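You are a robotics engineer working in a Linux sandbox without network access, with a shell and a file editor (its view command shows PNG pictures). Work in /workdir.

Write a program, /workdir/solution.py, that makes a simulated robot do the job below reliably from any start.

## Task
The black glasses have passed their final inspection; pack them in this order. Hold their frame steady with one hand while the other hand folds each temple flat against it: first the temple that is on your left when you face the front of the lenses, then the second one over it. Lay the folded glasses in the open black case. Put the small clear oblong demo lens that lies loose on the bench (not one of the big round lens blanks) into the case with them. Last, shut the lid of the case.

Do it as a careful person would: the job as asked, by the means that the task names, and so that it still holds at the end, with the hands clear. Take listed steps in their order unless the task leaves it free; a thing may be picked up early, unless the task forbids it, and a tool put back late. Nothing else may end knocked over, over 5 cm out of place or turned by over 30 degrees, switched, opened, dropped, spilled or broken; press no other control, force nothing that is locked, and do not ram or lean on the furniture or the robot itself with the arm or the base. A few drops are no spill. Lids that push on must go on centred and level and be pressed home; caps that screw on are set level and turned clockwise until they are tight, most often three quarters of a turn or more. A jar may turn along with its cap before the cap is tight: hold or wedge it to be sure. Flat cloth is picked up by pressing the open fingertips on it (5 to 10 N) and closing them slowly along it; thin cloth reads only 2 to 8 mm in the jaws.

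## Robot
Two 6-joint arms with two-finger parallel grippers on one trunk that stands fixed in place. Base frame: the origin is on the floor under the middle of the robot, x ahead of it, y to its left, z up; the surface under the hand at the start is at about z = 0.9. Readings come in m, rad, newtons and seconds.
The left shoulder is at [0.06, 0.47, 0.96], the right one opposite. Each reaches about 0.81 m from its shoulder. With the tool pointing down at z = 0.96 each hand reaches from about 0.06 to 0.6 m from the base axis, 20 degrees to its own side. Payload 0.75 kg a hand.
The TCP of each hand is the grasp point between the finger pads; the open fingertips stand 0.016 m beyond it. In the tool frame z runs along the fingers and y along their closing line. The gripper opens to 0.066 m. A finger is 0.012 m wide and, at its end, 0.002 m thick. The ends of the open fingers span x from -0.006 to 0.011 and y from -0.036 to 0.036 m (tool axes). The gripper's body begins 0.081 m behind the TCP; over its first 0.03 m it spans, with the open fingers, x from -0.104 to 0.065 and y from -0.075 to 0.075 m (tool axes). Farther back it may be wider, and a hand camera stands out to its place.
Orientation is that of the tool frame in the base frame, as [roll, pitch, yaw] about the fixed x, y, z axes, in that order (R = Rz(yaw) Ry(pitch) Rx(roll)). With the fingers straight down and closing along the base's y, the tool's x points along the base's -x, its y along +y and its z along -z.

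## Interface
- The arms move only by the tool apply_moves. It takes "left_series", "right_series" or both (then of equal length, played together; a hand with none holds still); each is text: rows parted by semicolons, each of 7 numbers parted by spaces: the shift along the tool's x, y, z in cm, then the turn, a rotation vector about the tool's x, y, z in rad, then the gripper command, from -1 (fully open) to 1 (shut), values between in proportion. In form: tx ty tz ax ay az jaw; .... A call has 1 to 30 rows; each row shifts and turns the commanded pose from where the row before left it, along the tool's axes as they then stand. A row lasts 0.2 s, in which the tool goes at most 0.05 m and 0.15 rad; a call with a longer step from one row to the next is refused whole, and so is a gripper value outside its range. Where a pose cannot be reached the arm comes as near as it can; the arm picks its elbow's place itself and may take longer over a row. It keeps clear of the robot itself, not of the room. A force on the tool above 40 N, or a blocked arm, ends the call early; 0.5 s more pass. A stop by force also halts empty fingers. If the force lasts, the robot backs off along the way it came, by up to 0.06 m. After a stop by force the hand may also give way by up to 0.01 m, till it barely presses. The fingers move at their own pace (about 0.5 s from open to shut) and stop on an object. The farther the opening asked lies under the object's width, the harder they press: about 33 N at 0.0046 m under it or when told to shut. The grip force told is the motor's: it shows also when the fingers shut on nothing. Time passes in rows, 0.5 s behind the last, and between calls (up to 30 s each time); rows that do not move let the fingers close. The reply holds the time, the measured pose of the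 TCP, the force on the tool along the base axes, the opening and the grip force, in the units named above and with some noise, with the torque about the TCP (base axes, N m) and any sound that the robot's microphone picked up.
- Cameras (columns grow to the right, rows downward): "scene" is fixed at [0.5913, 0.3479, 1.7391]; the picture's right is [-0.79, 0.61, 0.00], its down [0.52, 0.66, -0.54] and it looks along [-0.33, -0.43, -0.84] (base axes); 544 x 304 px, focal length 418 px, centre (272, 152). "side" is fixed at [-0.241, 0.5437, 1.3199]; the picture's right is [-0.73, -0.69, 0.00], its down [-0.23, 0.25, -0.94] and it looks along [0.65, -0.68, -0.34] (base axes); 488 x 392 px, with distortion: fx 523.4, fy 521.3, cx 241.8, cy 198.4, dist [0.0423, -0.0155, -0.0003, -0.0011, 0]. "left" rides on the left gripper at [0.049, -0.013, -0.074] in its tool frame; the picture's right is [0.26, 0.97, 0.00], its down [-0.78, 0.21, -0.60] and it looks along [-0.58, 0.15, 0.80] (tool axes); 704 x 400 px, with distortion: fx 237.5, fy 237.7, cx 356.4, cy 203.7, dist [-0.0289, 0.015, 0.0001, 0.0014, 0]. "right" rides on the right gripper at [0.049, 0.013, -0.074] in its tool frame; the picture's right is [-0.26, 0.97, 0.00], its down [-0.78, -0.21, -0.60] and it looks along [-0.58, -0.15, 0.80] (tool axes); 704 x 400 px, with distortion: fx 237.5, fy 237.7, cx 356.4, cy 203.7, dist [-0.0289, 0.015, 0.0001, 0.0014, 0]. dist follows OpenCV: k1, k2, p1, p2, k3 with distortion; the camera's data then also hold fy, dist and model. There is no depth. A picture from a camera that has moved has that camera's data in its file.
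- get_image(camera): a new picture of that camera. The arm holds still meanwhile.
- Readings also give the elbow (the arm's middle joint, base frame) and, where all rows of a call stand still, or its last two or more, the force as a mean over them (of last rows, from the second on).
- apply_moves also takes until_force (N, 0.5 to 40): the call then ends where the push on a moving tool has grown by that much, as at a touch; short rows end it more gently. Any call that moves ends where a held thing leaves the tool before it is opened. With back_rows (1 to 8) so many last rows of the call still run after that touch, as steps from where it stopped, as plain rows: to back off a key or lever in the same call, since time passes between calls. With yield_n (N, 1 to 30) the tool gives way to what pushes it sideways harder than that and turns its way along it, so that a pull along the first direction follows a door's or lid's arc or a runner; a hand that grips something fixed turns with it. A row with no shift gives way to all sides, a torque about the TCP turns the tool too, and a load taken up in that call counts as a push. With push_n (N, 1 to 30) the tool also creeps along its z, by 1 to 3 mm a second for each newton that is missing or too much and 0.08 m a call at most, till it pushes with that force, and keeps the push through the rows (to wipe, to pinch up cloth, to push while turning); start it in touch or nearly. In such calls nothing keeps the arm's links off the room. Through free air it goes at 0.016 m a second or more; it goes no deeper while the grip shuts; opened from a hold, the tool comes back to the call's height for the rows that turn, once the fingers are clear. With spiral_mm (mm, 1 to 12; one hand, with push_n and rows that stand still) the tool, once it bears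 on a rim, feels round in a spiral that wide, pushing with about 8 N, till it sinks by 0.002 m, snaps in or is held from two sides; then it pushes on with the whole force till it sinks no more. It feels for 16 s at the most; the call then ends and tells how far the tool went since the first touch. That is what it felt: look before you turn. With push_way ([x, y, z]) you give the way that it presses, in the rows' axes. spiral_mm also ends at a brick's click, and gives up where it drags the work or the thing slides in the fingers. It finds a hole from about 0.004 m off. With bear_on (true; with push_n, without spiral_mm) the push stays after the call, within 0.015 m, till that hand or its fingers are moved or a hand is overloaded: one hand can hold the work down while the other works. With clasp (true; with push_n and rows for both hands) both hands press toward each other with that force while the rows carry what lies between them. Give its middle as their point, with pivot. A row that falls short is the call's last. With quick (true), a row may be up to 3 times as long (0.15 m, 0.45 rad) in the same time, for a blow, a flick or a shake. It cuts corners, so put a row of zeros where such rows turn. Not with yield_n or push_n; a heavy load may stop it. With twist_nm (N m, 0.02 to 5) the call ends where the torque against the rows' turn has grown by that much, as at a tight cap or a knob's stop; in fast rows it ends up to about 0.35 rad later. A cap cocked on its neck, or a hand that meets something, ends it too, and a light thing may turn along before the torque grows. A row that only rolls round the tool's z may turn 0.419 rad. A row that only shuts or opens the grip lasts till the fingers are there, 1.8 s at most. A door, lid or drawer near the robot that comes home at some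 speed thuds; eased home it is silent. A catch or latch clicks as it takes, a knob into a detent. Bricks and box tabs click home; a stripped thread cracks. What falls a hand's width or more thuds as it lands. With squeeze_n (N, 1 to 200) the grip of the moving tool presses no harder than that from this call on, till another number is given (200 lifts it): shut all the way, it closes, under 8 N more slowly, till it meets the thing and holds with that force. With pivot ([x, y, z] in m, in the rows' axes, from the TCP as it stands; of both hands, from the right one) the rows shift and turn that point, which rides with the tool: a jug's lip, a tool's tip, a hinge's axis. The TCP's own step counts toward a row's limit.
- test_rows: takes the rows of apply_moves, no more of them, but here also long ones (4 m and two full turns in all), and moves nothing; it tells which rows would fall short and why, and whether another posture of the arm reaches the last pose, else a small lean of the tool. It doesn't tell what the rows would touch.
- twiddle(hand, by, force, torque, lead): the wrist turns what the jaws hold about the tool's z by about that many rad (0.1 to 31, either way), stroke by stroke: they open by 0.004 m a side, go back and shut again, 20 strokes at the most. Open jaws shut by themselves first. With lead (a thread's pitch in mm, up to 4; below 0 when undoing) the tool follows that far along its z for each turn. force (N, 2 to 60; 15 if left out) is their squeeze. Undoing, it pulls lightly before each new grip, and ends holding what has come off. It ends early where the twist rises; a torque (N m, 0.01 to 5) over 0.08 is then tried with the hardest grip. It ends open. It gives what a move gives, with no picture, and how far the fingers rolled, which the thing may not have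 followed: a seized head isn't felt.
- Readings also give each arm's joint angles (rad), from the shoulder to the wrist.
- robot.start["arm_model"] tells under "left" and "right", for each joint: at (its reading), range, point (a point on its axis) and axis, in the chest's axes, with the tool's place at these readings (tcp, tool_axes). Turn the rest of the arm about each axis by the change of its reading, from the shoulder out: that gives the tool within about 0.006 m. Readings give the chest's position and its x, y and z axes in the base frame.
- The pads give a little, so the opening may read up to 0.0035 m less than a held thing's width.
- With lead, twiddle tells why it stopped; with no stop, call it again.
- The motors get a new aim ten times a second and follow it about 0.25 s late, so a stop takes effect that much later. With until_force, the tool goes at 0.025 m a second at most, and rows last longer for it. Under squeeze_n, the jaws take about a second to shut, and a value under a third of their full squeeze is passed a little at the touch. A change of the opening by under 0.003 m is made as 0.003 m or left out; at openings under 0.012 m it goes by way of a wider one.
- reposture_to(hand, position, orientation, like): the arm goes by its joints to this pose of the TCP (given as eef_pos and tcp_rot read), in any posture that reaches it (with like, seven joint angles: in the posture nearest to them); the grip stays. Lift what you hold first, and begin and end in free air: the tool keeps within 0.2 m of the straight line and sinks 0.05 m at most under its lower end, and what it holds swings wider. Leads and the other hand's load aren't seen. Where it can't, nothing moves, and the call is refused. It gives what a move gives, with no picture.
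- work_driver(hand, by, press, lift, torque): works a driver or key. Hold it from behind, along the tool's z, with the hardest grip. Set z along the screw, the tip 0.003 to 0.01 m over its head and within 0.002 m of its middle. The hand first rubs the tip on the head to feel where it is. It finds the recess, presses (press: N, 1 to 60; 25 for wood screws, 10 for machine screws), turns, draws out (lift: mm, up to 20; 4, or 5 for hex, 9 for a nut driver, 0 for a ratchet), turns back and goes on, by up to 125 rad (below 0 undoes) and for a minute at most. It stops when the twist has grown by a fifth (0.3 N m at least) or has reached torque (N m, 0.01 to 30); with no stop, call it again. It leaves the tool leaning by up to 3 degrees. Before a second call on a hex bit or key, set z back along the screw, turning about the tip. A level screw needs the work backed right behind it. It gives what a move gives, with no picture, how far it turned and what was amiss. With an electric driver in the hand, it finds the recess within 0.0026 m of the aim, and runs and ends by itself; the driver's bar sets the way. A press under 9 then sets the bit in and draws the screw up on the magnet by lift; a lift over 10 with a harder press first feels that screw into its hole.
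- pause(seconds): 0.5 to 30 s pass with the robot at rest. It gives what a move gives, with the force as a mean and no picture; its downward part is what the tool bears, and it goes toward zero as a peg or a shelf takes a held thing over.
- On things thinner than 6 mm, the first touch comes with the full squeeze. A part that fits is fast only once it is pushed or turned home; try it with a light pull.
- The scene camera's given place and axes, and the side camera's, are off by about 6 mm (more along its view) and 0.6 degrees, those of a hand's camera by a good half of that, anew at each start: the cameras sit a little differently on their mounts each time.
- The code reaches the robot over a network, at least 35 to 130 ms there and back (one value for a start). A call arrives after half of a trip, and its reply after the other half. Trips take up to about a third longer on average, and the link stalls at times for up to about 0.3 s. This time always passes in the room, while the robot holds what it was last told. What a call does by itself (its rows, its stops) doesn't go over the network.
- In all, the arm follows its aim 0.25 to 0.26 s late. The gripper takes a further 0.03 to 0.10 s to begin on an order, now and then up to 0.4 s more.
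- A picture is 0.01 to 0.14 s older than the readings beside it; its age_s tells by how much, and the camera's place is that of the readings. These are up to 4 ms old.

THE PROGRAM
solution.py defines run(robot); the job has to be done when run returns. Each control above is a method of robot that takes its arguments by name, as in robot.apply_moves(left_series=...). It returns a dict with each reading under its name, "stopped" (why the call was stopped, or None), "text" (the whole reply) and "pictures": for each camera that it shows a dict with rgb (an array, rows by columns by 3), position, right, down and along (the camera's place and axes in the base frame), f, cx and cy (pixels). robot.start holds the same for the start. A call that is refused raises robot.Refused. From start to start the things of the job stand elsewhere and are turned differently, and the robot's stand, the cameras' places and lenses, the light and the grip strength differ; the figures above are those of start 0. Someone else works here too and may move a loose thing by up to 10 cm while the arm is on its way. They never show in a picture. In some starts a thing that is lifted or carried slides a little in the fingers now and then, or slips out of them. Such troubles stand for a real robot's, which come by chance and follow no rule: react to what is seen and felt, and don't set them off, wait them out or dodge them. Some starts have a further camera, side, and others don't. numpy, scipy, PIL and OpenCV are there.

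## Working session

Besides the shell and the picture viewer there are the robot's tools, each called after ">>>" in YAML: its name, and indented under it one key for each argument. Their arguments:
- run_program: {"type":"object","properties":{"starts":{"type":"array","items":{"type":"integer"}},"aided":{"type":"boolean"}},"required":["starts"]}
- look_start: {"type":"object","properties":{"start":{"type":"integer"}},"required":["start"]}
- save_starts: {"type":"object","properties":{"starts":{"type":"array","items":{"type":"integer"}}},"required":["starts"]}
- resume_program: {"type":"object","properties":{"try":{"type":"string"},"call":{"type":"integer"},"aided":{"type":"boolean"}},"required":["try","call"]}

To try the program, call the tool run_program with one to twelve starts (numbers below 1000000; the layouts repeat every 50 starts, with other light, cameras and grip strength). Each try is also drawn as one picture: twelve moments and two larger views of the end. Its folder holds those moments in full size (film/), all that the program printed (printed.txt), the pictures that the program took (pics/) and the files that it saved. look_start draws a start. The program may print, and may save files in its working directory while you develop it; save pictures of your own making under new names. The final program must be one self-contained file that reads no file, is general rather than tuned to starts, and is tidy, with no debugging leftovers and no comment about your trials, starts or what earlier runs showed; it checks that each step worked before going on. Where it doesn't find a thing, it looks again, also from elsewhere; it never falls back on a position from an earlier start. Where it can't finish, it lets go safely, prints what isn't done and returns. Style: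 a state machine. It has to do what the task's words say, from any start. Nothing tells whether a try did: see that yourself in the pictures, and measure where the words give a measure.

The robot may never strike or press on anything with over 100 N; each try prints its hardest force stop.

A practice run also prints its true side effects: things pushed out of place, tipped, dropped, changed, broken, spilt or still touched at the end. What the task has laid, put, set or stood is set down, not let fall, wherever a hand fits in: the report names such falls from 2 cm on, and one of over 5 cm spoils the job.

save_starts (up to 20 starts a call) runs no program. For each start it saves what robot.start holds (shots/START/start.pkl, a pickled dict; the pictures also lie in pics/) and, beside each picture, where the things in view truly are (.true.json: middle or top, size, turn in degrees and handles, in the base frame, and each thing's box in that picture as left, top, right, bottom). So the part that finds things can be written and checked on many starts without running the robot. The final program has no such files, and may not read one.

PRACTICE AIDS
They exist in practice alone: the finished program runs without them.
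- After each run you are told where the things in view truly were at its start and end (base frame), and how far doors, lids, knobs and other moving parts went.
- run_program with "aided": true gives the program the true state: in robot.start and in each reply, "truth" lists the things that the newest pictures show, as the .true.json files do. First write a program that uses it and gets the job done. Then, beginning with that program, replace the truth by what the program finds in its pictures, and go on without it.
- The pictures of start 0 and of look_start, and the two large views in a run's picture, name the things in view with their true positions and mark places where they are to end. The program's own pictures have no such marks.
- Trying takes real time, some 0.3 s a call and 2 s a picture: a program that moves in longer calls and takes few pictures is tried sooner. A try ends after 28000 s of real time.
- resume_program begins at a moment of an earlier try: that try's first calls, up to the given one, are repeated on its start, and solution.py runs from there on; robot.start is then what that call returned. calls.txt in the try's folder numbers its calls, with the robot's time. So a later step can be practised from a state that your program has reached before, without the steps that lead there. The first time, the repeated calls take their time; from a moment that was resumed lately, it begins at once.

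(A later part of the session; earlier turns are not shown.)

```bash
cd /workdir/runs/045_start1191; ls pics | grep png | tr '\n' ' ' | cut -c1-1500; echo; awk 'NR>=150 && NR<=200' calls.txt | cut -c1-110
```

```text
000_left.png 000_right.png 000_scene.png 000_side.png 002_left.png 003_right.png 005_left.png 006_right.png 009_left.png 010_right.png 012_left.png 013_right.png 015_left.png 017_right.png 019_left.png 020_right.png 022_left.png 023_right.png 026_left.png 027_right.png 033_right.png 035_right.png 041_right.png 044_right.png 048_left.png 052_right.png 055_right.png 057_right.png 058_right.png 064_left.png 068_right.png 071_right.png 073_right.png 077_right.png 080_right.png 081_right.png 083_left.png 086_left.png 088_left.png 092_right.png 095_right.png 100_right.png 102_right.png 105_right.png 110_right.png 115_right.png 118_right.png 123_right.png 127_left.png 130_left.png 140_left.png 142_left.png 144_left.png 147_left.png 152_left.png 159_left.png 161_left.png 163_left.png 167_right.png 169_right.png 178_right.png 181_right.png 183_right.png 188_right.png 192_left.png 195_left.png 197_left.png 199_left.png 201_left.png 203_left.png 206_left.png 208_left.png 210_left.png 212_left.png 214_left.png 216_left.png 218_left.png 221_left.png 224_right.png 226_right.png 228_right.png 232_left.png 234_left.png 236_left.png 238_left.png 240_left.png 242_left.png 244_left.png 247_left.png 249_left.png 251_left.png 253_left.png 255_left.png 257_left.png 260_left.png 262_left.png 264_left.png 266_left.png 268_left.png 270_left.png 273_left.png 275_left.png 277_left.png 279_left.png 281_left.png 283_left.png 285_left.png 288_left.png 290_left.png 292_left.png 294_left.png 

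150 263.5 s apply_moves
151 263.6 s get_image
152 265.9 s apply_moves
153 266.0 s get_image
154 267.4 s apply_moves
155 267.4 s get_image
156 268.8 s apply_moves
157 270.2 s apply_moves
158 271.3 s apply_moves
159 272.7 s apply_moves
160 272.7 s get_image
161 276.6 s apply_moves
162 280.2 s apply_moves
163 280.2 s get_image
164 281.6 s apply_moves
165 282.6 s apply_moves
166 282.6 s get_image
167 284.7 s apply_moves
168 284.8 s get_image
169 287.4 s apply_moves
170 287.4 s get_image
171 291.4 s apply_moves
172 291.4 s get_image
173 293.0 s apply_moves
174 293.1 s get_image
175 297.1 s apply_moves
176 297.1 s get_image
177 298.7 s apply_moves
178 298.8 s get_image
179 301.9 s apply_moves
180 301.9 s get_image
181 303.7 s apply_moves
182 303.8 s get_image
183 306.3 s apply_moves
184 306.4 s get_image
185 308.4 s apply_moves
186 308.4 s get_image
187 312.4 s apply_moves
188 312.5 s get_image
189 315.1 s apply_moves
190 315.1 s get_image
191 319.5 s apply_moves
192 323.7 s apply_moves
193 323.7 s get_image
194 327.7 s apply_moves
195 327.8 s get_image
196 330.7 s apply_moves
197 330.8 s get_image
198 334.2 s apply_moves
199 336.6 s apply_moves
200 336.7 s get_image
```

```bash
cd /workdir/dev; cat parts/p6*
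```

```text
# ---------------------------------------------------------------- where the hands go

AMPLE = 0.012  # slack beyond which one way is as good as another
SAG = 0.01     # a hand may hang this far below its path
LEFT_TEMPLE, RIGHT_TEMPLE = 0, 1
FOLDED = Glasses.FOLDED
SWEEP = rad([-15, 15, 45, 70, 95])  # angles that the folding fingers go through
Grip = collections.namedtuple("Grip", "pose opening squeezes press widths")
Errand = collections.namedtuple("Errand", "arm grip spot")  # with a spot, the thing is only to be moved there


def at_tips(axes, point):
    """The tool's pose that has these axes and puts the fingertips at a point."""
    return frame(axes, point - axes @ TIPS)


def frame_grips(any_way=False):
    """Pinches on one lens of the glasses; unless any way will do, the camera has the temples in view."""
    for lean, side, flip in itertools.product(rad([0, 12, -12, 24, -24, 34, -34]), (-1, 1), (-1, 1)):
        if any_way or flip == side:
            axes = rz(side * rad(5)) @ ry(lean) @ rz(np.pi * (flip < 0)) @ DOWN
            tips = [side * 0.035, -0.0012, 0.012] + 0.01 * axes[:, 2]
            yield Grip(at_tips(axes, tips), 0.034, [200], 0.0, (0.0035, 0.0105))


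def lens_grips(any_way=False):
    """Grips on the lens's edge; along it, unless any way will do.

    The fingertips press on the bench and shut gently, so that they do not ride up over the lens.
    """
    for lean, quarter in itertools.product(rad([0, 10, -10, 20, -20, 30, -30]), range(4)):
        # The more a finger leans, the nearer to its lower corner it has to meet the thin lens.
        tips = [-0.0085 * np.clip(lean / rad(22), -1, 1), 0, 0.0067 * np.sin(abs(lean)) - 0.0022]
        pose = frame(rz(quarter * np.pi / 2)) @ at_tips(ry(lean) @ DOWN, tips)
        if quarter % 2:
            yield Grip(pose, WIDEST, [7, 14], 0.0035, (0.0475, 0.0545))
        elif any_way:
            yield Grip(pose, 0.052, [7, 14], 0.0035, (0.0275, 0.0345))


def grips_on(thing, any_way=False):
    return (frame_grips if type(thing) is Glasses else lens_grips)(any_way)


def temple_push(temple, angle, slant):
    """In the glasses' frame: shut fingertips against the outer side of a temple at this angle."""
    side = 1 if temple == RIGHT_TEMPLE else -1
    tips = Glasses.HINGE * [side, 1, 1] + rz(side * angle) @ [side * 0.008, 0.085, 0]
    return at_tips(rz(-side * slant[0]) @ rx(-slant[1]) @ rz(np.pi / 2) @ DOWN, tips)


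def lid_grips():
    """In the lid's frame: pinches on the wall at its free edge, with one finger slanting down to its floor."""
    for slant, cant, roll in itertools.product(
            rad([45, 24, 14, 90]), rad([0, 15, -15, 27, -27, 36, -36]), (0, np.pi)):
        across, along = rx(slant) @ UP, rx(slant) @ [0, 1, 0]
        width = np.array([0, -0.001, 0.014]) @ across
        depth = 0.012 / np.sin(slant) - 0.005 * abs(cant)
        tips = [0, -0.03, Case.HINGE[2]] + depth * along + width / 2 * across
        pose = at_tips(rx(np.pi / 2 + slant) @ ry(cant) @ rz(roll) @ DOWN, tips)
        yield Grip(pose, 0.034, [15], 0.0, (0.0015, 0.019))


def lid_push(case, angle, axes):
    """Shut fingertips on the lid's back at this angle; as it turns, they slide a little toward its hinge."""
    out, back = (np.interp(angle, rad([0, 35, 70]), mm) / 1000 for mm in ([51, 53, 60], [19, 22, 26]))
    return case.pose @ at_tips(axes, Case.HINGE + rx(-angle) @ [0, -out, back])


class Space:
    """What an arm has to keep clear of. Fingers and load may touch the bench and the work, if there is any."""

    def __init__(self, arm, room, width, other, things, work=(), load=None):
        self.arm, self.room, self.width, self.other, self.at_work = arm, room, width, other, len(work) > 0
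        far = [np.full((1, 3), 9.0)]
        self.aside = cKDTree(np.vstack(far + [thing.points() + rise * UP for thing in things for rise in (0, SAG)]))
        self.all = cKDTree(np.vstack([self.aside.data] + [thing.points() for thing in work]))
        self.load = np.zeros((0, 3)) if load is None else load.points()[::3]

    def slack(self, joints):
        """By how much the arm at these joint angles could be off without harm."""
        reach = 0.15 * leeway(joints)
        if reach < 0:
            return reach
        balls = self.arm.balls(joints, self.width)
        load = np.column_stack([carry(self.arm.forward(joints), self.load), np.full(len(self.load), 0.003)])
        ends, rest = np.vstack([load, balls[:FINGERS]]), balls[FINGERS:]
        conceded = 0.75 * (Room.MARGIN - self.room.margin)
        wary = rest if self.at_work else np.vstack([ends, rest])
        return min(reach,
                   (wary[:, 2] - wary[:, 3]).min() - BENCH,
                   self.room.clearance(wary).min(),
                   self.room.clearance(ends).min() + 0.032,
                   gap(wary, self.other) - 0.015,
                   gap(ends, self.other[FINGERS:]) - 0.01,
                   (self.all.query(rest[:, :3])[0] - rest[:, 3]).min() - 0.004,
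                   (self.aside.query(ends[:, :3])[0] - ends[:, 3]).min() + conceded)

    def finger_room(self, pose):
        """How far the fingers are from all things, the work included."""
        fingers = self.arm.balls(self.arm.solve(pose), self.width)[:FINGERS]
        return (self.all.query(fingers[:, :3])[0] - fingers[:, 3]).min()

    def least(self, path, bound=-0.01):
        """The least slack along a path of joint angles; it gives up once that is under a bound."""
        least = AMPLE
        for joints in path:
            least = min(least, self.slack(joints))
            if least <= bound:
                break
        return least

    def along(self, poses, bound=-0.01, step=0.04):
        """The least slack on straight lines through poses."""
        way = poses[:1] + [pose for a, b in zip(poses, poses[1:]) for pose in straight(a, b, step, 0.3)]
        path = self.arm.trace(way)
        reach = 0.15 * min(map(leeway, path))
        return reach if reach <= bound else self.least(path, bound)

    def detours(self, start, goal):
        """Places to go by: none at first, then higher and higher ones, then any."""
        yield []
        for rise in (0.025, 0.05, 0.08, 0.12):
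            over = [self.arm.solve(self.arm.in_reach(shifted(self.arm.forward(end), rise * UP)))
                    for end in (start, goal)]
            yield from (over[:1], over[1:], over)
        chance = np.random.default_rng(0)
        for scale in np.linspace(0.1, 0.6, 150):
            aside = scale * chance.normal([0, -0.7, 0.3, 0, 0, 0], [0.7, 0.5, 0.7, 0.7, 0.7, 1])
            yield [start + (goal - start) * t + aside for t in np.sort(chance.uniform(size=2))]

    def route(self, goal):
        """A clear path of joint angles from where the arm is."""
        start = self.arm.joints
        enough = min(AMPLE, self.slack(start), self.slack(goal)) - 0.002

        def options():
            for vias in self.detours(start, goal):
                yield [joints for a, b in zip([start] + vias, vias + [goal]) for joints in self.arm.swing(a, b)]

        return choose(options(), self.least, f"way for the {self.arm.side} arm", enough, min(enough, 0) - 0.006)


def rate(options, slack, enough=AMPLE, least=0.0):
    """The first option with enough slack, or else the one with the most over the least; and its slack."""
    found = None, -1.0
    for option in options:
        value = slack(option, least)
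        if value >= enough:
            return option, AMPLE
        if value > least:
            found, least = (option, value), value
    return found


def choose(options, slack, what, enough=AMPLE, least=0.0):
    found = rate(options, slack, enough, least)[0]
    if found is None:
        raise Blocked(f"there is no clear {what}")
    return found


class Planner:
    """Knows where the things are, and works out grips and poses that keep clear of everything else."""

    def __init__(self, body, room):
        self.body, self.room = body, room
        self.things = {}   # by kind: what lies on the bench or in the case
        self.held = {}     # by arm: what it holds, in the tool's frame
        self.grips = {}    # by arm: its latest grip
        self.packed = {}   # by kind: what lies in the case, in the case's frame
        self.missing = {}  # by kind: how a thing lay before it went from its place
        self.attempts = collections.Counter()  # by arm and pose: what has been tried in vain
        self.lid_pushes = 0

    def note(self, thing):
        """Take a new measurement; what lies in the case goes with it."""
        self.things[type(thing)] = thing
        if type(thing) is Case:
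            self.things.update({kind: inside.placed(thing.pose @ inside.pose) for kind, inside in self.packed.items()})

    def note_packed(self, thing):
        self.note(thing)
        self.packed[type(thing)] = thing.placed(inverse(self.things[Case].pose) @ thing.pose)

    def in_case(self, thing):
        return type(thing) is not Case and Case in self.things and thing.ready and self.things[Case].holds(thing)

    def handicap(self, arm, pose, more=0):
        """The slack that counts against a grip or a berth for the attempts made with it."""
        key = arm, pose.round(3).tobytes()
        self.attempts[key] += more
        return 0.005 * self.attempts[key]

    def space(self, arm, width, work=(), load=None, without=(), other=None):
        """The arm's space, with some things taken as work and some kinds left out."""
        partner = self.body.other(arm)
        things = list(self.things.values())
        if Case in self.missing:
            things.append(self.missing[Case])
        if other is None:
            other = partner.balls(partner.joints, partner.width)
            if partner in self.held:
                things.append(self.in_hand(partner))
        left_out = {type(thing) for thing in [*work, load]} | set(without)
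        return Space(arm, self.room, width, other, [thing for thing in things if type(thing) not in left_out],
                     work, load)

    def in_hand(self, arm):
        return self.held[arm].placed(arm.pose @ self.held[arm].pose)

    def home(self, arm):
        return arm.solve(frame(DOWN, [0.24, np.sign(arm.shoulder[1]) * 0.36, BENCH + 0.19]))

    def aside(self, arm):
        """The other arm's balls as it waits for this one to do its work."""
        partner = self.body.other(arm)
        return partner.balls(self.home(partner), WIDEST)

    @staticmethod
    def way_in(arm, pose, drop=None):
        """Two stops before a pose, and the pose. The last stretch is a drop, or else along the fingers."""
        low = arm.in_reach(backed(pose, 0.03) if drop is None else shifted(pose, drop * UP))
        return [arm.in_reach(backed(low, 0.05)), low, pose]

    def viewpoints(self, arm, points, count):
        """Joint angles from which the hand's camera has these points in clear view, from different sides."""
        space = self.space(arm, WIDEST, load=self.held.get(arm))
        target, options = points.mean(0), []
        lowest = BENCH + (0.145 if Case in self.missing else 0.11)
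        for bearing, tilt, roll, distance in itertools.product(
                rad(np.arange(0, 360, 45)), rad([12, 35]), rad(np.arange(0, 360, 45)), (0.2, 0.26)):
            axes = rz(bearing) @ ry(tilt) @ rz(roll) @ DOWN
            camera = target - distance * axes @ unit(np.array([-0.24, 0, 1]))
            pose = frame(axes, camera - axes @ arm.mount[:3, 3])
            joints = arm.solve(pose)
            if pose[2, 3] > lowest and leeway(joints) > 0.1 and camera[2] - target[2] > 0.7 * distance:
                _, down, ahead = carry(inverse(pose @ arm.mount), points).T
                hidden = np.mean(np.abs(down / ahead + 0.5) > 0.33)  # out of the strip above the fingers
                beyond_edge = arm in self.held and pose[0, 3] < self.room.edge + 0.04
                options.append((joints, camera, hidden + beyond_edge))
        last, cameras = arm.joints, []
        for _ in range(count):
            options.sort(key=lambda option: np.abs(option[0] - last).sum() + 6 * option[2])
            for joints, camera, _ in options:
                if all(norm(camera - used) > 0.08 for used in cameras) and space.slack(joints) > AMPLE:
                    last = joints
                    cameras.append(camera)
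                    yield joints
                    break

    # ---- taking things up and passing them on

    def grip_slack(self, arm, thing, grip, bound):
        way = self.way_in(arm, thing.pose @ grip.pose)
        if min(leeway(arm.solve(pose)) for pose in way) < 0:
            return -1.0
        space = self.space(arm, grip.opening, [thing], other=self.aside(arm))
        return space.along(way, bound) - self.handicap(arm, grip.pose)

    def lift(self, arm):
        """The stops on the way up for a thing just taken: it is first drawn out from under what overhangs it."""
        space = self.space(arm, arm.width, [self.in_hand(arm)], self.held[arm])
        asides = [shifted(arm.pose, rz(bearing) @ [far, 0, 0.006])
                  for far, bearing in itertools.product((0.015, 0.03, 0.05), rad(np.arange(0, 360, 45)))]
        ways = (self.way_in(arm, pose)[::-1] for pose in [arm.pose] + asides)
        enough = min(space.slack(arm.joints), 0.008) - 0.002
        return rate(ways, lambda way, bound: space.along([arm.pose] + way, bound, 0.006), enough, -1.0)[0][:2]

    def packing_grips(self, arm, thing):
        """The grips in which a hand could have a thing folded and then stow it, each with its slack."""
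        rated = []
        for grip in grips_on(thing):
            load = thing.placed(inverse(grip.pose))
            slack = self.stowage(arm, load)[1]
            if slack > 0 and not thing.ready:
                slack = min(slack, self.station(arm, load)[1])
            if slack > 0:
                rated.append((Errand(arm, grip, None), slack))
        return rated

    def fetch(self, thing, rated, least=0.0):
        """The best of these rated errands for a thing as it lies, and its slack."""
        def slack(option, bound):
            errand, most = option
            return most if most <= bound else min(most, self.grip_slack(errand.arm, thing, errand.grip, bound))

        option, value = rate(rated, slack, AMPLE * 2 / 3, least)
        return (option[0], min(option[1], value)) if option else (None, value)

    def spots(self, thing):
        """Free places for a thing between the arms."""
        others = [other for other in self.things.values() if type(other) is not type(thing)]
        shape = thing.lying(np.eye(3), BENCH)
        for x, y, yaw in itertools.product(self.room.edge + np.arange(0.04, 0.24, 0.02),
                                           np.arange(-0.2, 0.21, 0.02), rad(np.arange(0, 360, 20))):
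            spot = shape.placed(frame(rz(yaw), [x, y, 0]) @ shape.pose)
            points = spot.points()[::2]
            if self.room.bears(points) and ground_gap(points, others).min() > 0.025:
                yield spot

    def relay(self, thing, takes, thens):
        """The errand, from the first rated ones, that leaves a thing where one of the second ones fits it."""
        def bother(spot):
            stretch = max(norm(spot.pose[:3, 3] - arm.shoulder) for arm in self.body.arms)
            inside = min(spot.points()[:, 0].min() - self.room.edge, 0.05)
            return stretch - inside + 0.01 * apart(spot.pose, thing.pose)[1]

        takes = [take for take in takes if take[1] > 0]
        most = min(max((slack for _, slack in rated), default=0.0) for rated in (takes, thens))
        found, least = None, 0.0
        for spot in sorted(self.spots(thing), key=bother) if most > 0 else ():
            then = self.fetch(spot, thens, least)[1]
            if then > least:
                errand, slack = self.fetch(spot, takes, least)
                if errand:
                    found, least = errand._replace(spot=spot), min(slack, then)
                if least >= most - 0.002:
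                    break
        return found, least - 0.002

    def errands(self, thing):
        """Rated ways to take a thing: to pack it at once, to move it first, or to fold it and then move it."""
        def takes(any_way):
            return [(Errand(arm, grip, None), self.grip_slack(arm, thing, grip, 0.0))
                    for arm in self.body.arms[::-1] for grip in grips_on(thing, any_way)]

        thens = []
        for arm in self.body.arms:
            thens.append(self.packing_grips(arm, thing))
            yield self.fetch(thing, thens[-1])
        for then in thens:
            yield self.relay(thing, takes(any_way=True), then)
        if not thing.ready:
            folded = thing.bent(FOLDED)
            holds = [(errand, min(slack, self.station(errand.arm, thing.placed(inverse(errand.grip.pose)))[1]))
                     for errand, slack in takes(any_way=False) if slack > 0]
            for arm in self.body.arms:
                yield self.relay(folded, holds, self.packing_grips(arm, folded))

    def errand(self, thing):
        return choose(self.errands(thing), lambda rated, _: rated[1], f"way to take the {thing.NAME}", AMPLE / 2)[0]

    def free_spot(self, arm, wanted=None):
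        """Where an arm can set its load down: at the wanted spot, or else near it."""
        load = self.held[arm]
        near = (wanted or self.in_hand(arm)).middle()

        def spots():
            yield from [load.placed(wanted.pose)] if wanted else []
            yield from sorted(self.spots(load), key=lambda spot: norm(spot.middle() - near))

        def slack(spot, bound):
            space = self.space(arm, self.grips[arm].opening, [spot], other=self.aside(arm))
            way = self.way_in(arm, spot.pose @ inverse(load.pose))
            return space.along(way, bound) - self.handicap(arm, spot.pose)

        return choose(spots(), slack, f"spot for the {load.NAME}", 0.0, -0.005)

    # ---- folding

    def slant(self, holder, joints, load, temple, least=0.0):
        """How the free hand is best slanted to fold a temple of what the other holds, and its slack."""
        pose = holder.forward(joints) @ load.pose
        done = Glasses(pose, FOLDED * [1, temple == RIGHT_TEMPLE])
        space = self.space(self.body.other(holder), 0.0, [done], other=holder.balls(joints, 0.007))

        def slack(slant, bound):
            poses = [pose @ temple_push(temple, angle, slant) for angle in SWEEP]
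            return space.along([backed(poses[0], 0.05), *poses, shifted(poses[-1], 0.04 * pose[:3, 1])], bound)

        return rate(itertools.product(rad([22, 32, 12]), rad([82, 70])), slack, AMPLE / 3, least)

    def station(self, holder, load):
        """The pose at which an arm best holds the glasses up for the other one, and the slack."""
        spaces = [self.space(holder, 0.007, load=load.bent(FOLDED * share), other=self.aside(holder))
                  for share in (0, 0.5, 1)]
        side = np.sign(holder.shoulder[1])

        def slack(pose, bound):
            joints = holder.solve(pose @ inverse(load.pose))
            least = min(space.slack(joints) for space in spaces)
            for temple in (LEFT_TEMPLE, RIGHT_TEMPLE):
                if least > bound:
                    least = min(least, self.slant(holder, joints, load, temple, bound)[1])
            return least - self.handicap(holder, pose)

        poses = (frame(rz(np.pi / 2 + side * yaw) @ rx(rad(38)), [self.room.edge + x, side * y, BENCH + z])
                 for z, x, y, yaw in itertools.product((0.05, 0.07, 0.1, 0.13), (0.09, 0.06), (0.02, -0.02, 0.06),
                                                       rad([65, 50, 80, 35])))
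        return rate(poses, slack, AMPLE * 2 / 3)

    # ---- packing

    def berths(self, load):
        """Where a thing may lie in the case, in the case's frame, and the drop that leads there."""
        if type(load) is Glasses:
            for tilt, side in itertools.product(rad([0, 8, -8, 15, -15]), (1, -1)):
                stood = load.bent(FOLDED).lying(rz(np.pi * (side < 0)) @ rx(tilt), Case.FLOOR)
                yield shifted(stood.pose, [0, -0.011 * side, 0]), 0.04
            return
        under = carry(inverse(self.things[Case].pose), self.things[Glasses].points())
        under = under[np.abs(under[:, 0]) < 0.04]
        tops = {y: under[np.abs(under[:, 1] - y) < 0.02, 2].max(initial=Case.FLOOR)
                for y in (0.0, 0.006, -0.006, 0.012, -0.012)}
        y = min(tops, key=lambda y: round(tops[y] / 0.01))
        for tilt, side in itertools.product(rad([0, 10, -10, 20, -20]), (1, -1)):
            yield frame(rz(np.pi * (side < 0)) @ rx(tilt), [0, y, tops[y] + 0.011]), 0.035

    def stowage(self, arm, load, least=0.0):
        """The best berth for what an arm holds, with its drop, and the slack."""
        case = self.things[Case]
        glasses = type(load) is Glasses
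        space = self.space(arm, 0.018 if glasses else WIDEST, [case] if glasses else [case, self.things[Glasses]],
                           load.bent(FOLDED) if glasses else load, without=self.packed, other=self.aside(arm))

        def slack(berth, bound):
            way = self.way_in(arm, case.pose @ berth[0] @ inverse(load.pose), berth[1])
            beside = space.finger_room(way[-1]) + (0.006 if glasses else -0.002)
            return beside if beside <= bound else min(beside, space.along(way, bound)) - self.handicap(arm, berth[0])

        return rate(self.berths(load), slack, AMPLE * 2 / 3, least)

    # ---- the lid

    def lid_turn(self, goals):
        """A grip on the lid and the first goal that it reaches: an angle, and a shift of the case."""
        arm, case = self.body.left, self.things[Case]
        space = self.space(arm, 0.034, [case], without=self.packed, other=self.aside(arm))
        for least, goal in itertools.product((0.004, 0.0), goals):
            frames = case.lid_frames(case.standing(*goal), 5)

            def slack(grip, bound):
                poses = [lid @ grip.pose for lid in frames]
                way = self.way_in(arm, poses[0]) + poses[1:] + [arm.in_reach(backed(poses[-1], 0.045))]
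                return space.along(way, bound) - self.handicap(arm, grip.pose)

            grip = rate(lid_grips(), slack, least=least)[0]
            if grip is not None:
                return grip, goal
        return None

    def lid_sweep(self, axes):
        """The poses that push the lid over: down behind it, and then along its arc, a little farther each time."""
        case = self.things[Case]
        start = max(case.angles[0], rad(10))
        poses = [lid_push(case, angle, axes) for angle in np.linspace(start, rad(3 - 3 * self.lid_pushes), 10)]
        behind = shifted(poses[0], case.pose[:3, :3] @ rx(-start) @ [0, 0, 0.016])
        return self.way_in(self.body.left, behind, 0.04) + poses

    def rim_sweep(self, axes):
        """The poses that right a tipped case: down behind its raised front rim, and then along the rim's arc."""
        case = self.things[Case]
        stood = case.standing(Case.OPEN).pose
        rim = [carry(between(case.pose, stood, share), [0, -0.022, Case.HINGE[2]]) for share in np.linspace(0, 1, 8)]
        poses = [at_tips(stood[:3, :3] @ axes, point - 0.012 * UP) for point in rim]
        return self.way_in(self.body.left, shifted(poses[0], 0.012 * stood[:3, 1]), 0.035) + poses

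    def push_axes(self, sweep):
        """The tool's axes, in the case's frame, for a sweep with the shut fingers."""
        arm = self.body.left
        space = self.space(arm, 0.0, [self.things[Case]], without=self.packed, other=self.aside(arm))
        options = (rx(lean) @ ry(cant) @ rz(roll) @ DOWN for lean, cant, roll in itertools.product(
            rad([0, -12, 10, 20, -22, 30]), rad([0, 20, -20, 35, -35]), rad([0, 180, 90, 270])))
        return choose(options, lambda axes, bound: space.along(sweep(axes), bound), "way to push on the case")
```

```bash
cd /workdir/dev; cat parts/p7*
```

```text
# ---------------------------------------------------------------- what the hands do

# Where the left hand looks from at first, mirrored for the right one:
# x, y, z, yaw, pitch, roll and the fingers' opening.
SURVEY = [(0.26, 0.09, 1.10, 40, -20, -20, WIDEST), (0.27, 0.07, 1.08, 70, 0, -40, 0.0),
          (0.25, 0.30, 1.07, 40, -10, -40, WIDEST), (0.36, 0.25, 1.14, 50, -20, -40, WIDEST),
          (0.25, 0.30, 1.07, 0, -20, -10, 0.0), (0.32, 0.20, 1.05, -30, 10, 10, WIDEST),
          (0.37, 0.12, 1.10, -50, -10, -10, WIDEST), (0.28, 0.25, 1.09, -110, -10, 30, 0.0)]


class Hands:
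    """The robot's skills. Each checks its own outcome, and raises Setback where that is not right."""

    def __init__(self, body):
        self.body = body
        self.plan = None
        self.tracked = False  # whether the latest look bore a thing's place out
        self.checked = True   # whether the case has been looked into since a thing was laid in it
        self.shut = False     # whether the lid has been heard to catch and seen to be down
        self.exits = {}       # by arm: the pose that leads away from what it is at
        self.lifted = set()   # the kinds that have been in a hand, and so may have fallen
        self.unsure = set()   # the kinds that are taken to lie in the case, but do not show clearly there
        self.stayed = collections.Counter()  # by kind: how often a lost thing turned up in its old place
        self.vain_searches = 0

    # ---- getting about

    def nearest(self, place):
        return self.body.left if place[1] > -0.02 else self.body.right

    def travel(self, arm, joints, opening=WIDEST):
        self.draw_back(arm)
        load = self.plan.held.get(arm)
        if load is None:
            arm.opening = opening
        path = self.plan.space(arm, max(arm.width, arm.opening), load=load).route(joints)
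        self.body.follow({arm: path}, rest=2)

    def draw_back(self, arm):
        if arm in self.exits:
            self.body.glide(arm, [self.exits.pop(arm)], step=0.012)

    def park(self, arm):
        if np.abs(arm.joints - self.plan.home(arm)).max() > 0.05:
            self.travel(arm, self.plan.home(arm))

    # ---- seeing

    def survey(self):
        """Look the bench over with both hands, calibrate, and find the things."""
        views = []
        for x, y, z, yaw, pitch, roll, opening in SURVEY:
            pose = frame(rx(rad(roll)) @ ry(rad(pitch)) @ rz(rad(yaw)) @ DOWN, [x, y, z])
            paths = {}
            for arm, goal in zip(self.body.arms, (pose, MIRROR @ pose @ MIRROR)):
                arm.opening = opening
                paths[arm] = arm.swing(arm.joints, arm.solve(goal), 0.04, 0.13)
            self.body.follow(paths, rest=2)
            views += [self.body.look(arm) for arm in self.body.arms]
        if calibrate(self.body.arms, views) < 100:
            raise Setback("the pictures of the bench do not agree")
        self.plan = Planner(self.body, Room(views))
        for kind in (Case, Glasses, Lens):
            shapes = kind(np.eye(4), kind.AS_FOUND).shapes()
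            thing = search(shapes, views, (0.42, 0.0), (0.26, 0.5), 20, others=self.plan.things.values())
            if thing.seen:
                self.plan.note(thing)
            else:
                self.plan.missing[kind] = thing
        self.plan.room.leave_out(self.plan.things.values())

    def look_round(self, arm, points, count):
        other = self.body.other(arm)
        if other not in self.plan.held:
            self.park(other)
        views = []
        for joints in self.plan.viewpoints(arm, points, count):
            self.travel(arm, joints)
            views.append(self.body.look(arm))
        return views

    def lose(self, thing, why):
        self.plan.things.pop(type(thing), None)
        self.plan.packed.pop(type(thing), None)
        self.plan.missing[type(thing)] = thing
        raise Setback(f"lost track of the {thing.NAME}: {why}")

    def track(self, kind, views):
        """Fit a thing anew; the newest view has to show it where it was."""
        before = self.plan.things[kind]
        thing = before.fit(views, kind.RESTING)
        newest = thing.placed(thing.pose).judge(views[-1:])
        hard_to_see = self.stayed[kind] > 1
        if not newest.seen:
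            moved = search(before.shapes(), views[-1:], before.pose[:2, 3], 0.12)
            if moved.seen and moved.merit > newest.merit + 10 and moved.off(thing) > 0.01:
                self.lose(moved, "seen elsewhere")
            covered = kind is Case and self.plan.room.bare_share(views[-1], before.points()) < 0.13
            if newest.probes > 40 and not (newest.glimpsed or covered or hard_to_see):
                self.lose(before, "not seen in place")
        self.tracked = thing.seen or hard_to_see
        if thing.seen:
            self.plan.note(thing)
        return self.plan.things[kind]

    def inspect(self, arm, kind, count):
        views = self.look_round(arm, self.plan.things[kind].points(), count)
        if not views:
            raise Blocked(f"there is no clear view of the {kind.NAME}")
        self.track(kind, views)
        return views

    def find(self, kind):
        """Look for a thing where it was last, and then all over the bench and in the case."""
        plan, last = self.plan, self.plan.missing[kind]
        case, fallen = plan.things.get(Case), None
        grid = floor_plan(plan.room.edge + np.array([0.08, 0.22]), np.arange(-0.4, 0.41, 0.16), BENCH)
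        places = sorted(grid.reshape(-1, 3), key=lambda place: norm(place - last.middle()))
        for place in [np.append(last.middle()[:2], BENCH)] + places:
            thing = self.find_on_bench(last, place)
            if not fallen and case and kind in self.lifted and norm(case.middle() - place) < 0.15:
                if not (thing.seen and thing.merit > 80):
                    fallen = self.find_at_case(last)
                    thing = best([thing, fallen]) if fallen.support > 1.2 * kind.CONVINCING else thing
            if thing.seen:
                return self.found(thing)
            if last.glimpsed and plan.in_case(last):  # it was laid in the case, and does not lie beside it
                fallen = last
                break
        if not (fallen and fallen.glimpsed and plan.in_case(fallen)):
            self.vain_searches += 1
            raise Setback(f"the {kind.NAME} cannot be found")
        self.found(fallen)
        self.unsure.add(kind)

    def find_on_bench(self, last, place):
        """The best fit of a lost thing near a place; a doubtful one is looked at again."""
        square = floor_plan([-0.08, 0.08], [-0.08, 0.08], 0).reshape(-1, 3)
        views = self.look_round(self.nearest(place), place + square, 3)
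        case, unseen = self.plan.things.get(Case), last.placed(last.pose)
        if not views:
            return unseen
        thing = search(last.shapes(any_way=True), views, place[:2], 0.15, others=[case] if case else [])
        if thing.seen and thing.merit < 80:
            views = self.look_round(self.nearest(thing.middle()), thing.points(), 3)
            thing = thing.fit(views, thing.RESTING, 8) if views else thing
        return thing if thing.merit > 25 else unseen

    def find_at_case(self, last):
        """The best fit of a thing that may have fallen into the case; the glasses may also lie across it."""
        views, case = self.inspect(self.body.left, Case, 3), self.plan.things[Case]
        return search(last.perches(), views, case.pose[:2, 3], 0.075, 4, last.PACKED,
                      inside=case if type(last) is Lens else None)

    def found(self, thing):
        plan = self.plan
        self.unsure.discard(type(thing))
        self.stayed[type(thing)] += thing.off(plan.missing.pop(type(thing))) < 0.006
        (plan.note_packed if plan.in_case(thing) else plan.note)(thing)

    def refit_load(self, arm, view):
        """Measure how the held thing sits in the fingers; returns whether it has slid."""
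        load, view = self.plan.held[arm], view.from_frame(view.tool)
        if arm.width < 0.8 * self.plan.grips[arm].widths[0]:
            self.slipped(arm)
        firm = best(load.fit([view], spread, 20) for spread in load.FIRM)
        slid = load.slid(view, load.SLID)
        if slid.seen and slid.merit > load.DOUBT * max(firm.merit, 0) + 2:
            self.plan.held[arm] = slid
        return self.plan.held[arm] is slid

    def slipped(self, arm):
        thing = self.plan.in_hand(arm)
        del self.plan.held[arm]
        self.lose(thing, "slipped out of the fingers")

    # ---- taking up and setting down

    def close_in(self, arm, aim, measure, opening=WIDEST, drop=None):
        """Go to the last stop before the pose that aim() gives, measuring on the way."""
        self.travel(arm, arm.solve(self.plan.way_in(arm, aim(), drop)[0]), opening)
        views = [self.body.look(arm)]
        measure(views)
        for _ in range(3):
            stop = self.plan.way_in(arm, aim(), drop)[1]
            self.body.glide(arm, [stop], within=0.002)
            views.append(self.body.look(arm))
            measure(views)
            if apart(stop, self.plan.way_in(arm, aim(), drop)[1])[0] < 0.006:
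                break
        self.exits[arm] = self.plan.way_in(arm, aim(), drop)[1]
        return aim()

    def grasp(self, arm, grip):
        for squeeze in grip.squeezes:
            self.body.jaws(arm, 0.0, squeeze)
        if grip.press:  # the bench brakes the fingers
            self.body.glide(arm, [shifted(arm.pose, 2 * grip.press * UP)])
        width = arm.width
        if not grip.widths[0] < width < grip.widths[1]:
            self.body.jaws(arm, grip.opening)
            raise Setback(f"the grip has missed: the fingers stopped {width * 1000:.0f} mm apart")

    def pick(self, arm, kind, grip):
        plan = self.plan
        self.park(self.body.other(arm))
        plan.handicap(arm, grip.pose, 1)
        pose = self.close_in(arm, lambda: plan.things[kind].pose @ grip.pose,
                             lambda views: self.track(kind, views), grip.opening)
        if not self.tracked:
            self.lose(plan.things[kind], "not made out from close by")
        if grip.press:
            self.body.glide(arm, [backed(pose, 0.008)], step=0.008, within=0.002)
            for press in grip.press * np.array([1, 1.7, 2.4, 3.1]):
                self.body.glide(arm, [shifted(pose, -press * UP)], step=0.005, free=False)
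                if arm.upthrust > 11:
                    break
        else:
            self.body.glide(arm, [pose], step=0.008, within=0.002)
        self.grasp(arm, grip)
        plan.held[arm] = plan.things.pop(kind).placed(inverse(grip.pose))
        plan.grips[arm] = grip
        self.lifted.add(kind)
        aside, self.exits[arm] = plan.lift(arm)
        if apart(aside, arm.pose)[0] > 0.005:
            self.body.glide(arm, [shifted(arm.pose, 0.006 * UP), aside], step=0.008)
        self.draw_back(arm)
        self.refit_load(arm, self.body.look(arm))
        plan.handicap(arm, grip.pose, -1)

    def put(self, arm, place, measure, press, opening, drop=None):
        """Set the held thing down with the pose that place() gives, and return it as it then lies."""
        plan = self.plan

        def measure_both(views):
            self.refit_load(arm, views[-1])
            measure(views)

        pose = self.close_in(arm, lambda: place() @ inverse(plan.held[arm].pose), measure_both, drop=drop)
        self.body.glide(arm, [shifted(pose, 0.008 * UP)], step=0.008, within=0.002)
        self.body.glide(arm, [shifted(pose, -press * UP)], step=0.004, free=False)
        thing = plan.in_hand(arm)
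        self.body.jaws(arm, opening)
        del plan.held[arm]
        return thing

    def set_down(self, arm, spot):
        self.plan.handicap(arm, spot.pose, 1)
        self.plan.note(self.put(arm, lambda: spot.pose, lambda views: None, 0.002, self.plan.grips[arm].opening))
        self.draw_back(arm)
        self.track(type(spot), [self.body.look(arm)])

    def stow(self, arm, berth, drop):
        """Lay what an arm holds in the case."""
        plan = self.plan
        kind = type(plan.held[arm])
        plan.handicap(arm, berth, 1)
        plan.note_packed(self.put(arm, lambda: plan.things[Case].pose @ berth, lambda views: self.track(Case, views),
                                  0.0015, 0.018 if kind is Glasses else WIDEST, drop))
        self.checked = False
        self.draw_back(arm)

    def check_packed(self, arm):
        """See that the things in the case lie in it."""
        plan = self.plan
        views = self.inspect(arm, Case, 3)
        self.checked = True
        for kind in list(plan.packed):
            thing = plan.things[kind].settle(views, kind.PACKED, 8 if kind is Glasses else 40)
            if not (thing.seen and plan.things[Case].holds(thing)):
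                self.lose(thing, "not seen in the case")
            plan.note_packed(thing)
            self.unsure.discard(kind)

    # ---- folding

    def temple_angle(self, holder, temple):
        """Measure a temple's angle with the camera of the hand that holds the glasses."""
        view = self.body.look(holder)
        load, view = self.plan.held[holder], view.from_frame(view.tool)
        angle = load.swung(temple, 0).fit([view], load.HELD, 20).temple_shown(view, temple)
        self.plan.held[holder] = load.swung(temple, angle)
        return angle

    def sight_load(self, holder, temple):
        """Check the held glasses with the other hand's camera; returns how far that hand's reckoning is off."""
        load = self.plan.held[holder]
        view = self.body.look(self.body.other(holder)).from_frame(holder.pose)
        seen = load.slid(view, Glasses.SIGHTED)
        if not seen.seen:
            return np.eye(4)
        slide = turn_of(seen.pose @ inverse(load.pose))[1]
        if abs(slide) > rad(5):
            view = self.body.look(holder)
            self.plan.held[holder] = load.turned(slide).fit([view.from_frame(view.tool)], Glasses.SHIFTED, 20)
            raise Setback("the glasses have turned in the fingers")
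        self.plan.held[holder] = load.swung(temple, seen.temple_shown(view, temple))
        return holder.pose @ seen.pose @ inverse(holder.pose @ load.pose)

    def fold(self, holder, temple):
        """Sweep a temple round with the free hand's shut fingers until it is seen to lie flat."""
        body, plan = self.body, self.plan
        arm = body.other(holder)
        slant = plan.slant(holder, holder.joints, plan.held[holder], temple, -0.006)[0]
        if slant is None:
            raise Setback("the free hand cannot reach the temple")
        start, offset = SWEEP[0], np.eye(4)

        def push(angle):
            return offset @ plan.in_hand(holder).pose @ temple_push(temple, angle, slant)

        self.travel(arm, arm.solve(backed(push(start), 0.05)), 0.0)
        offset = self.sight_load(holder, temple)
        if plan.held[holder].folded(temple):
            return
        self.exits[arm] = backed(push(start), 0.05)
        body.glide(arm, [push(start)], within=0.002)
        aim, reached = FOLDED[temple] - rad(10), 0.0
        for _ in range(5):
            self.exits[arm] = shifted(push(aim), 0.04 * plan.in_hand(holder).pose[:3, 1])
            body.glide(arm, [push(angle) for angle in np.linspace(start, aim, int((aim - start) / 0.1) + 2)[1:]],
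                       free=False)
            before, reached = reached, self.temple_angle(holder, temple) or aim  # the fingers may hide it
            short = FOLDED[temple] - reached
            if not rad(0.7) < short < rad(30) or reached - before < 0.4 * (aim - start):
                break
            start, aim = aim, aim + max(short, rad(3))
        self.draw_back(arm)
        self.temple_angle(holder, temple)
        if not plan.held[holder].folded(temple):
            raise Setback("the temple does not lie flat")

    # ---- the lid

    def measure_lid(self):
        """Measure the lid's angle, and the case's place with it."""
        case = self.plan.things[Case]
        views = self.look_round(self.body.left, case.points(), 3)
        if not views:
            raise Blocked("there is no clear view of the case")
        seen = best(case.bent([angle]).settle(views, Case.PUSHED, 4) for angle in np.linspace(0, Case.OPEN, 12))
        seen = seen.weighed(views)
        if not seen.seen:
            self.lose(case, "not seen in place")
        self.shut = self.body.clicked and seen.angles[0] < rad(35)
        self.plan.note(seen.bent([0.0]) if self.shut else seen)

    def turn_lid(self, grip, goal):
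        """Take the lid by its edge and bring it to an angle, with the case on its bottom."""
        arm, plan = self.body.left, self.plan
        self.park(self.body.right)
        plan.handicap(arm, grip.pose, 1)

        def way():
            case = plan.things[Case]
            return [lid @ grip.pose for lid in case.lid_frames(case.standing(*goal), 10)]

        self.close_in(arm, lambda: way()[0], lambda views: self.track(Case, views), grip.opening)
        self.body.glide(arm, way()[:1], step=0.008, within=0.002)
        self.grasp(arm, grip)
        try:
            self.body.glide(arm, way()[1:], step=0.008, free=False)
            plan.note(plan.things[Case].standing(*goal))
        finally:
            self.exits[arm] = arm.in_reach(backed(arm.pose, 0.045))
            self.body.jaws(arm, grip.opening)
        self.draw_back(arm)

    def push(self, sweep):
        """Take the shut fingers through a sweep on the case."""
        arm = self.body.left
        self.park(self.body.right)
        axes = self.plan.push_axes(sweep)
        self.close_in(arm, lambda: sweep(axes)[2], lambda views: self.track(Case, views), 0.0, 0.04)
        self.body.glide(arm, sweep(axes)[2:3], step=0.01, within=0.002)
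        try:
            self.body.glide(arm, sweep(axes)[3:], step=0.008, free=False)
        finally:
            self.exits[arm] = arm.in_reach(shifted(arm.pose, 0.04 * UP))
        self.draw_back(arm)
```

```bash
cd /workdir/runs/045_start1191/pics; python3 - <<'E'
from PIL import Image, ImageDraw
fs=['188_right','192_left','195_left','197_left','199_left','203_left','210_left','214_left','218_left']
im=Image.new('RGB',(528*3,300*3))
for i,f in enumerate(fs):
    t=Image.open(f+'.png').convert('RGB').resize((528,300)); ImageDraw.Draw(t).text((4,4),f,fill=(255,255,0)); im.paste(t,(528*(i%3),300*(i//3)))
im.save('/workdir/dev/m1191.png')
E
```

```text
(no output)
```

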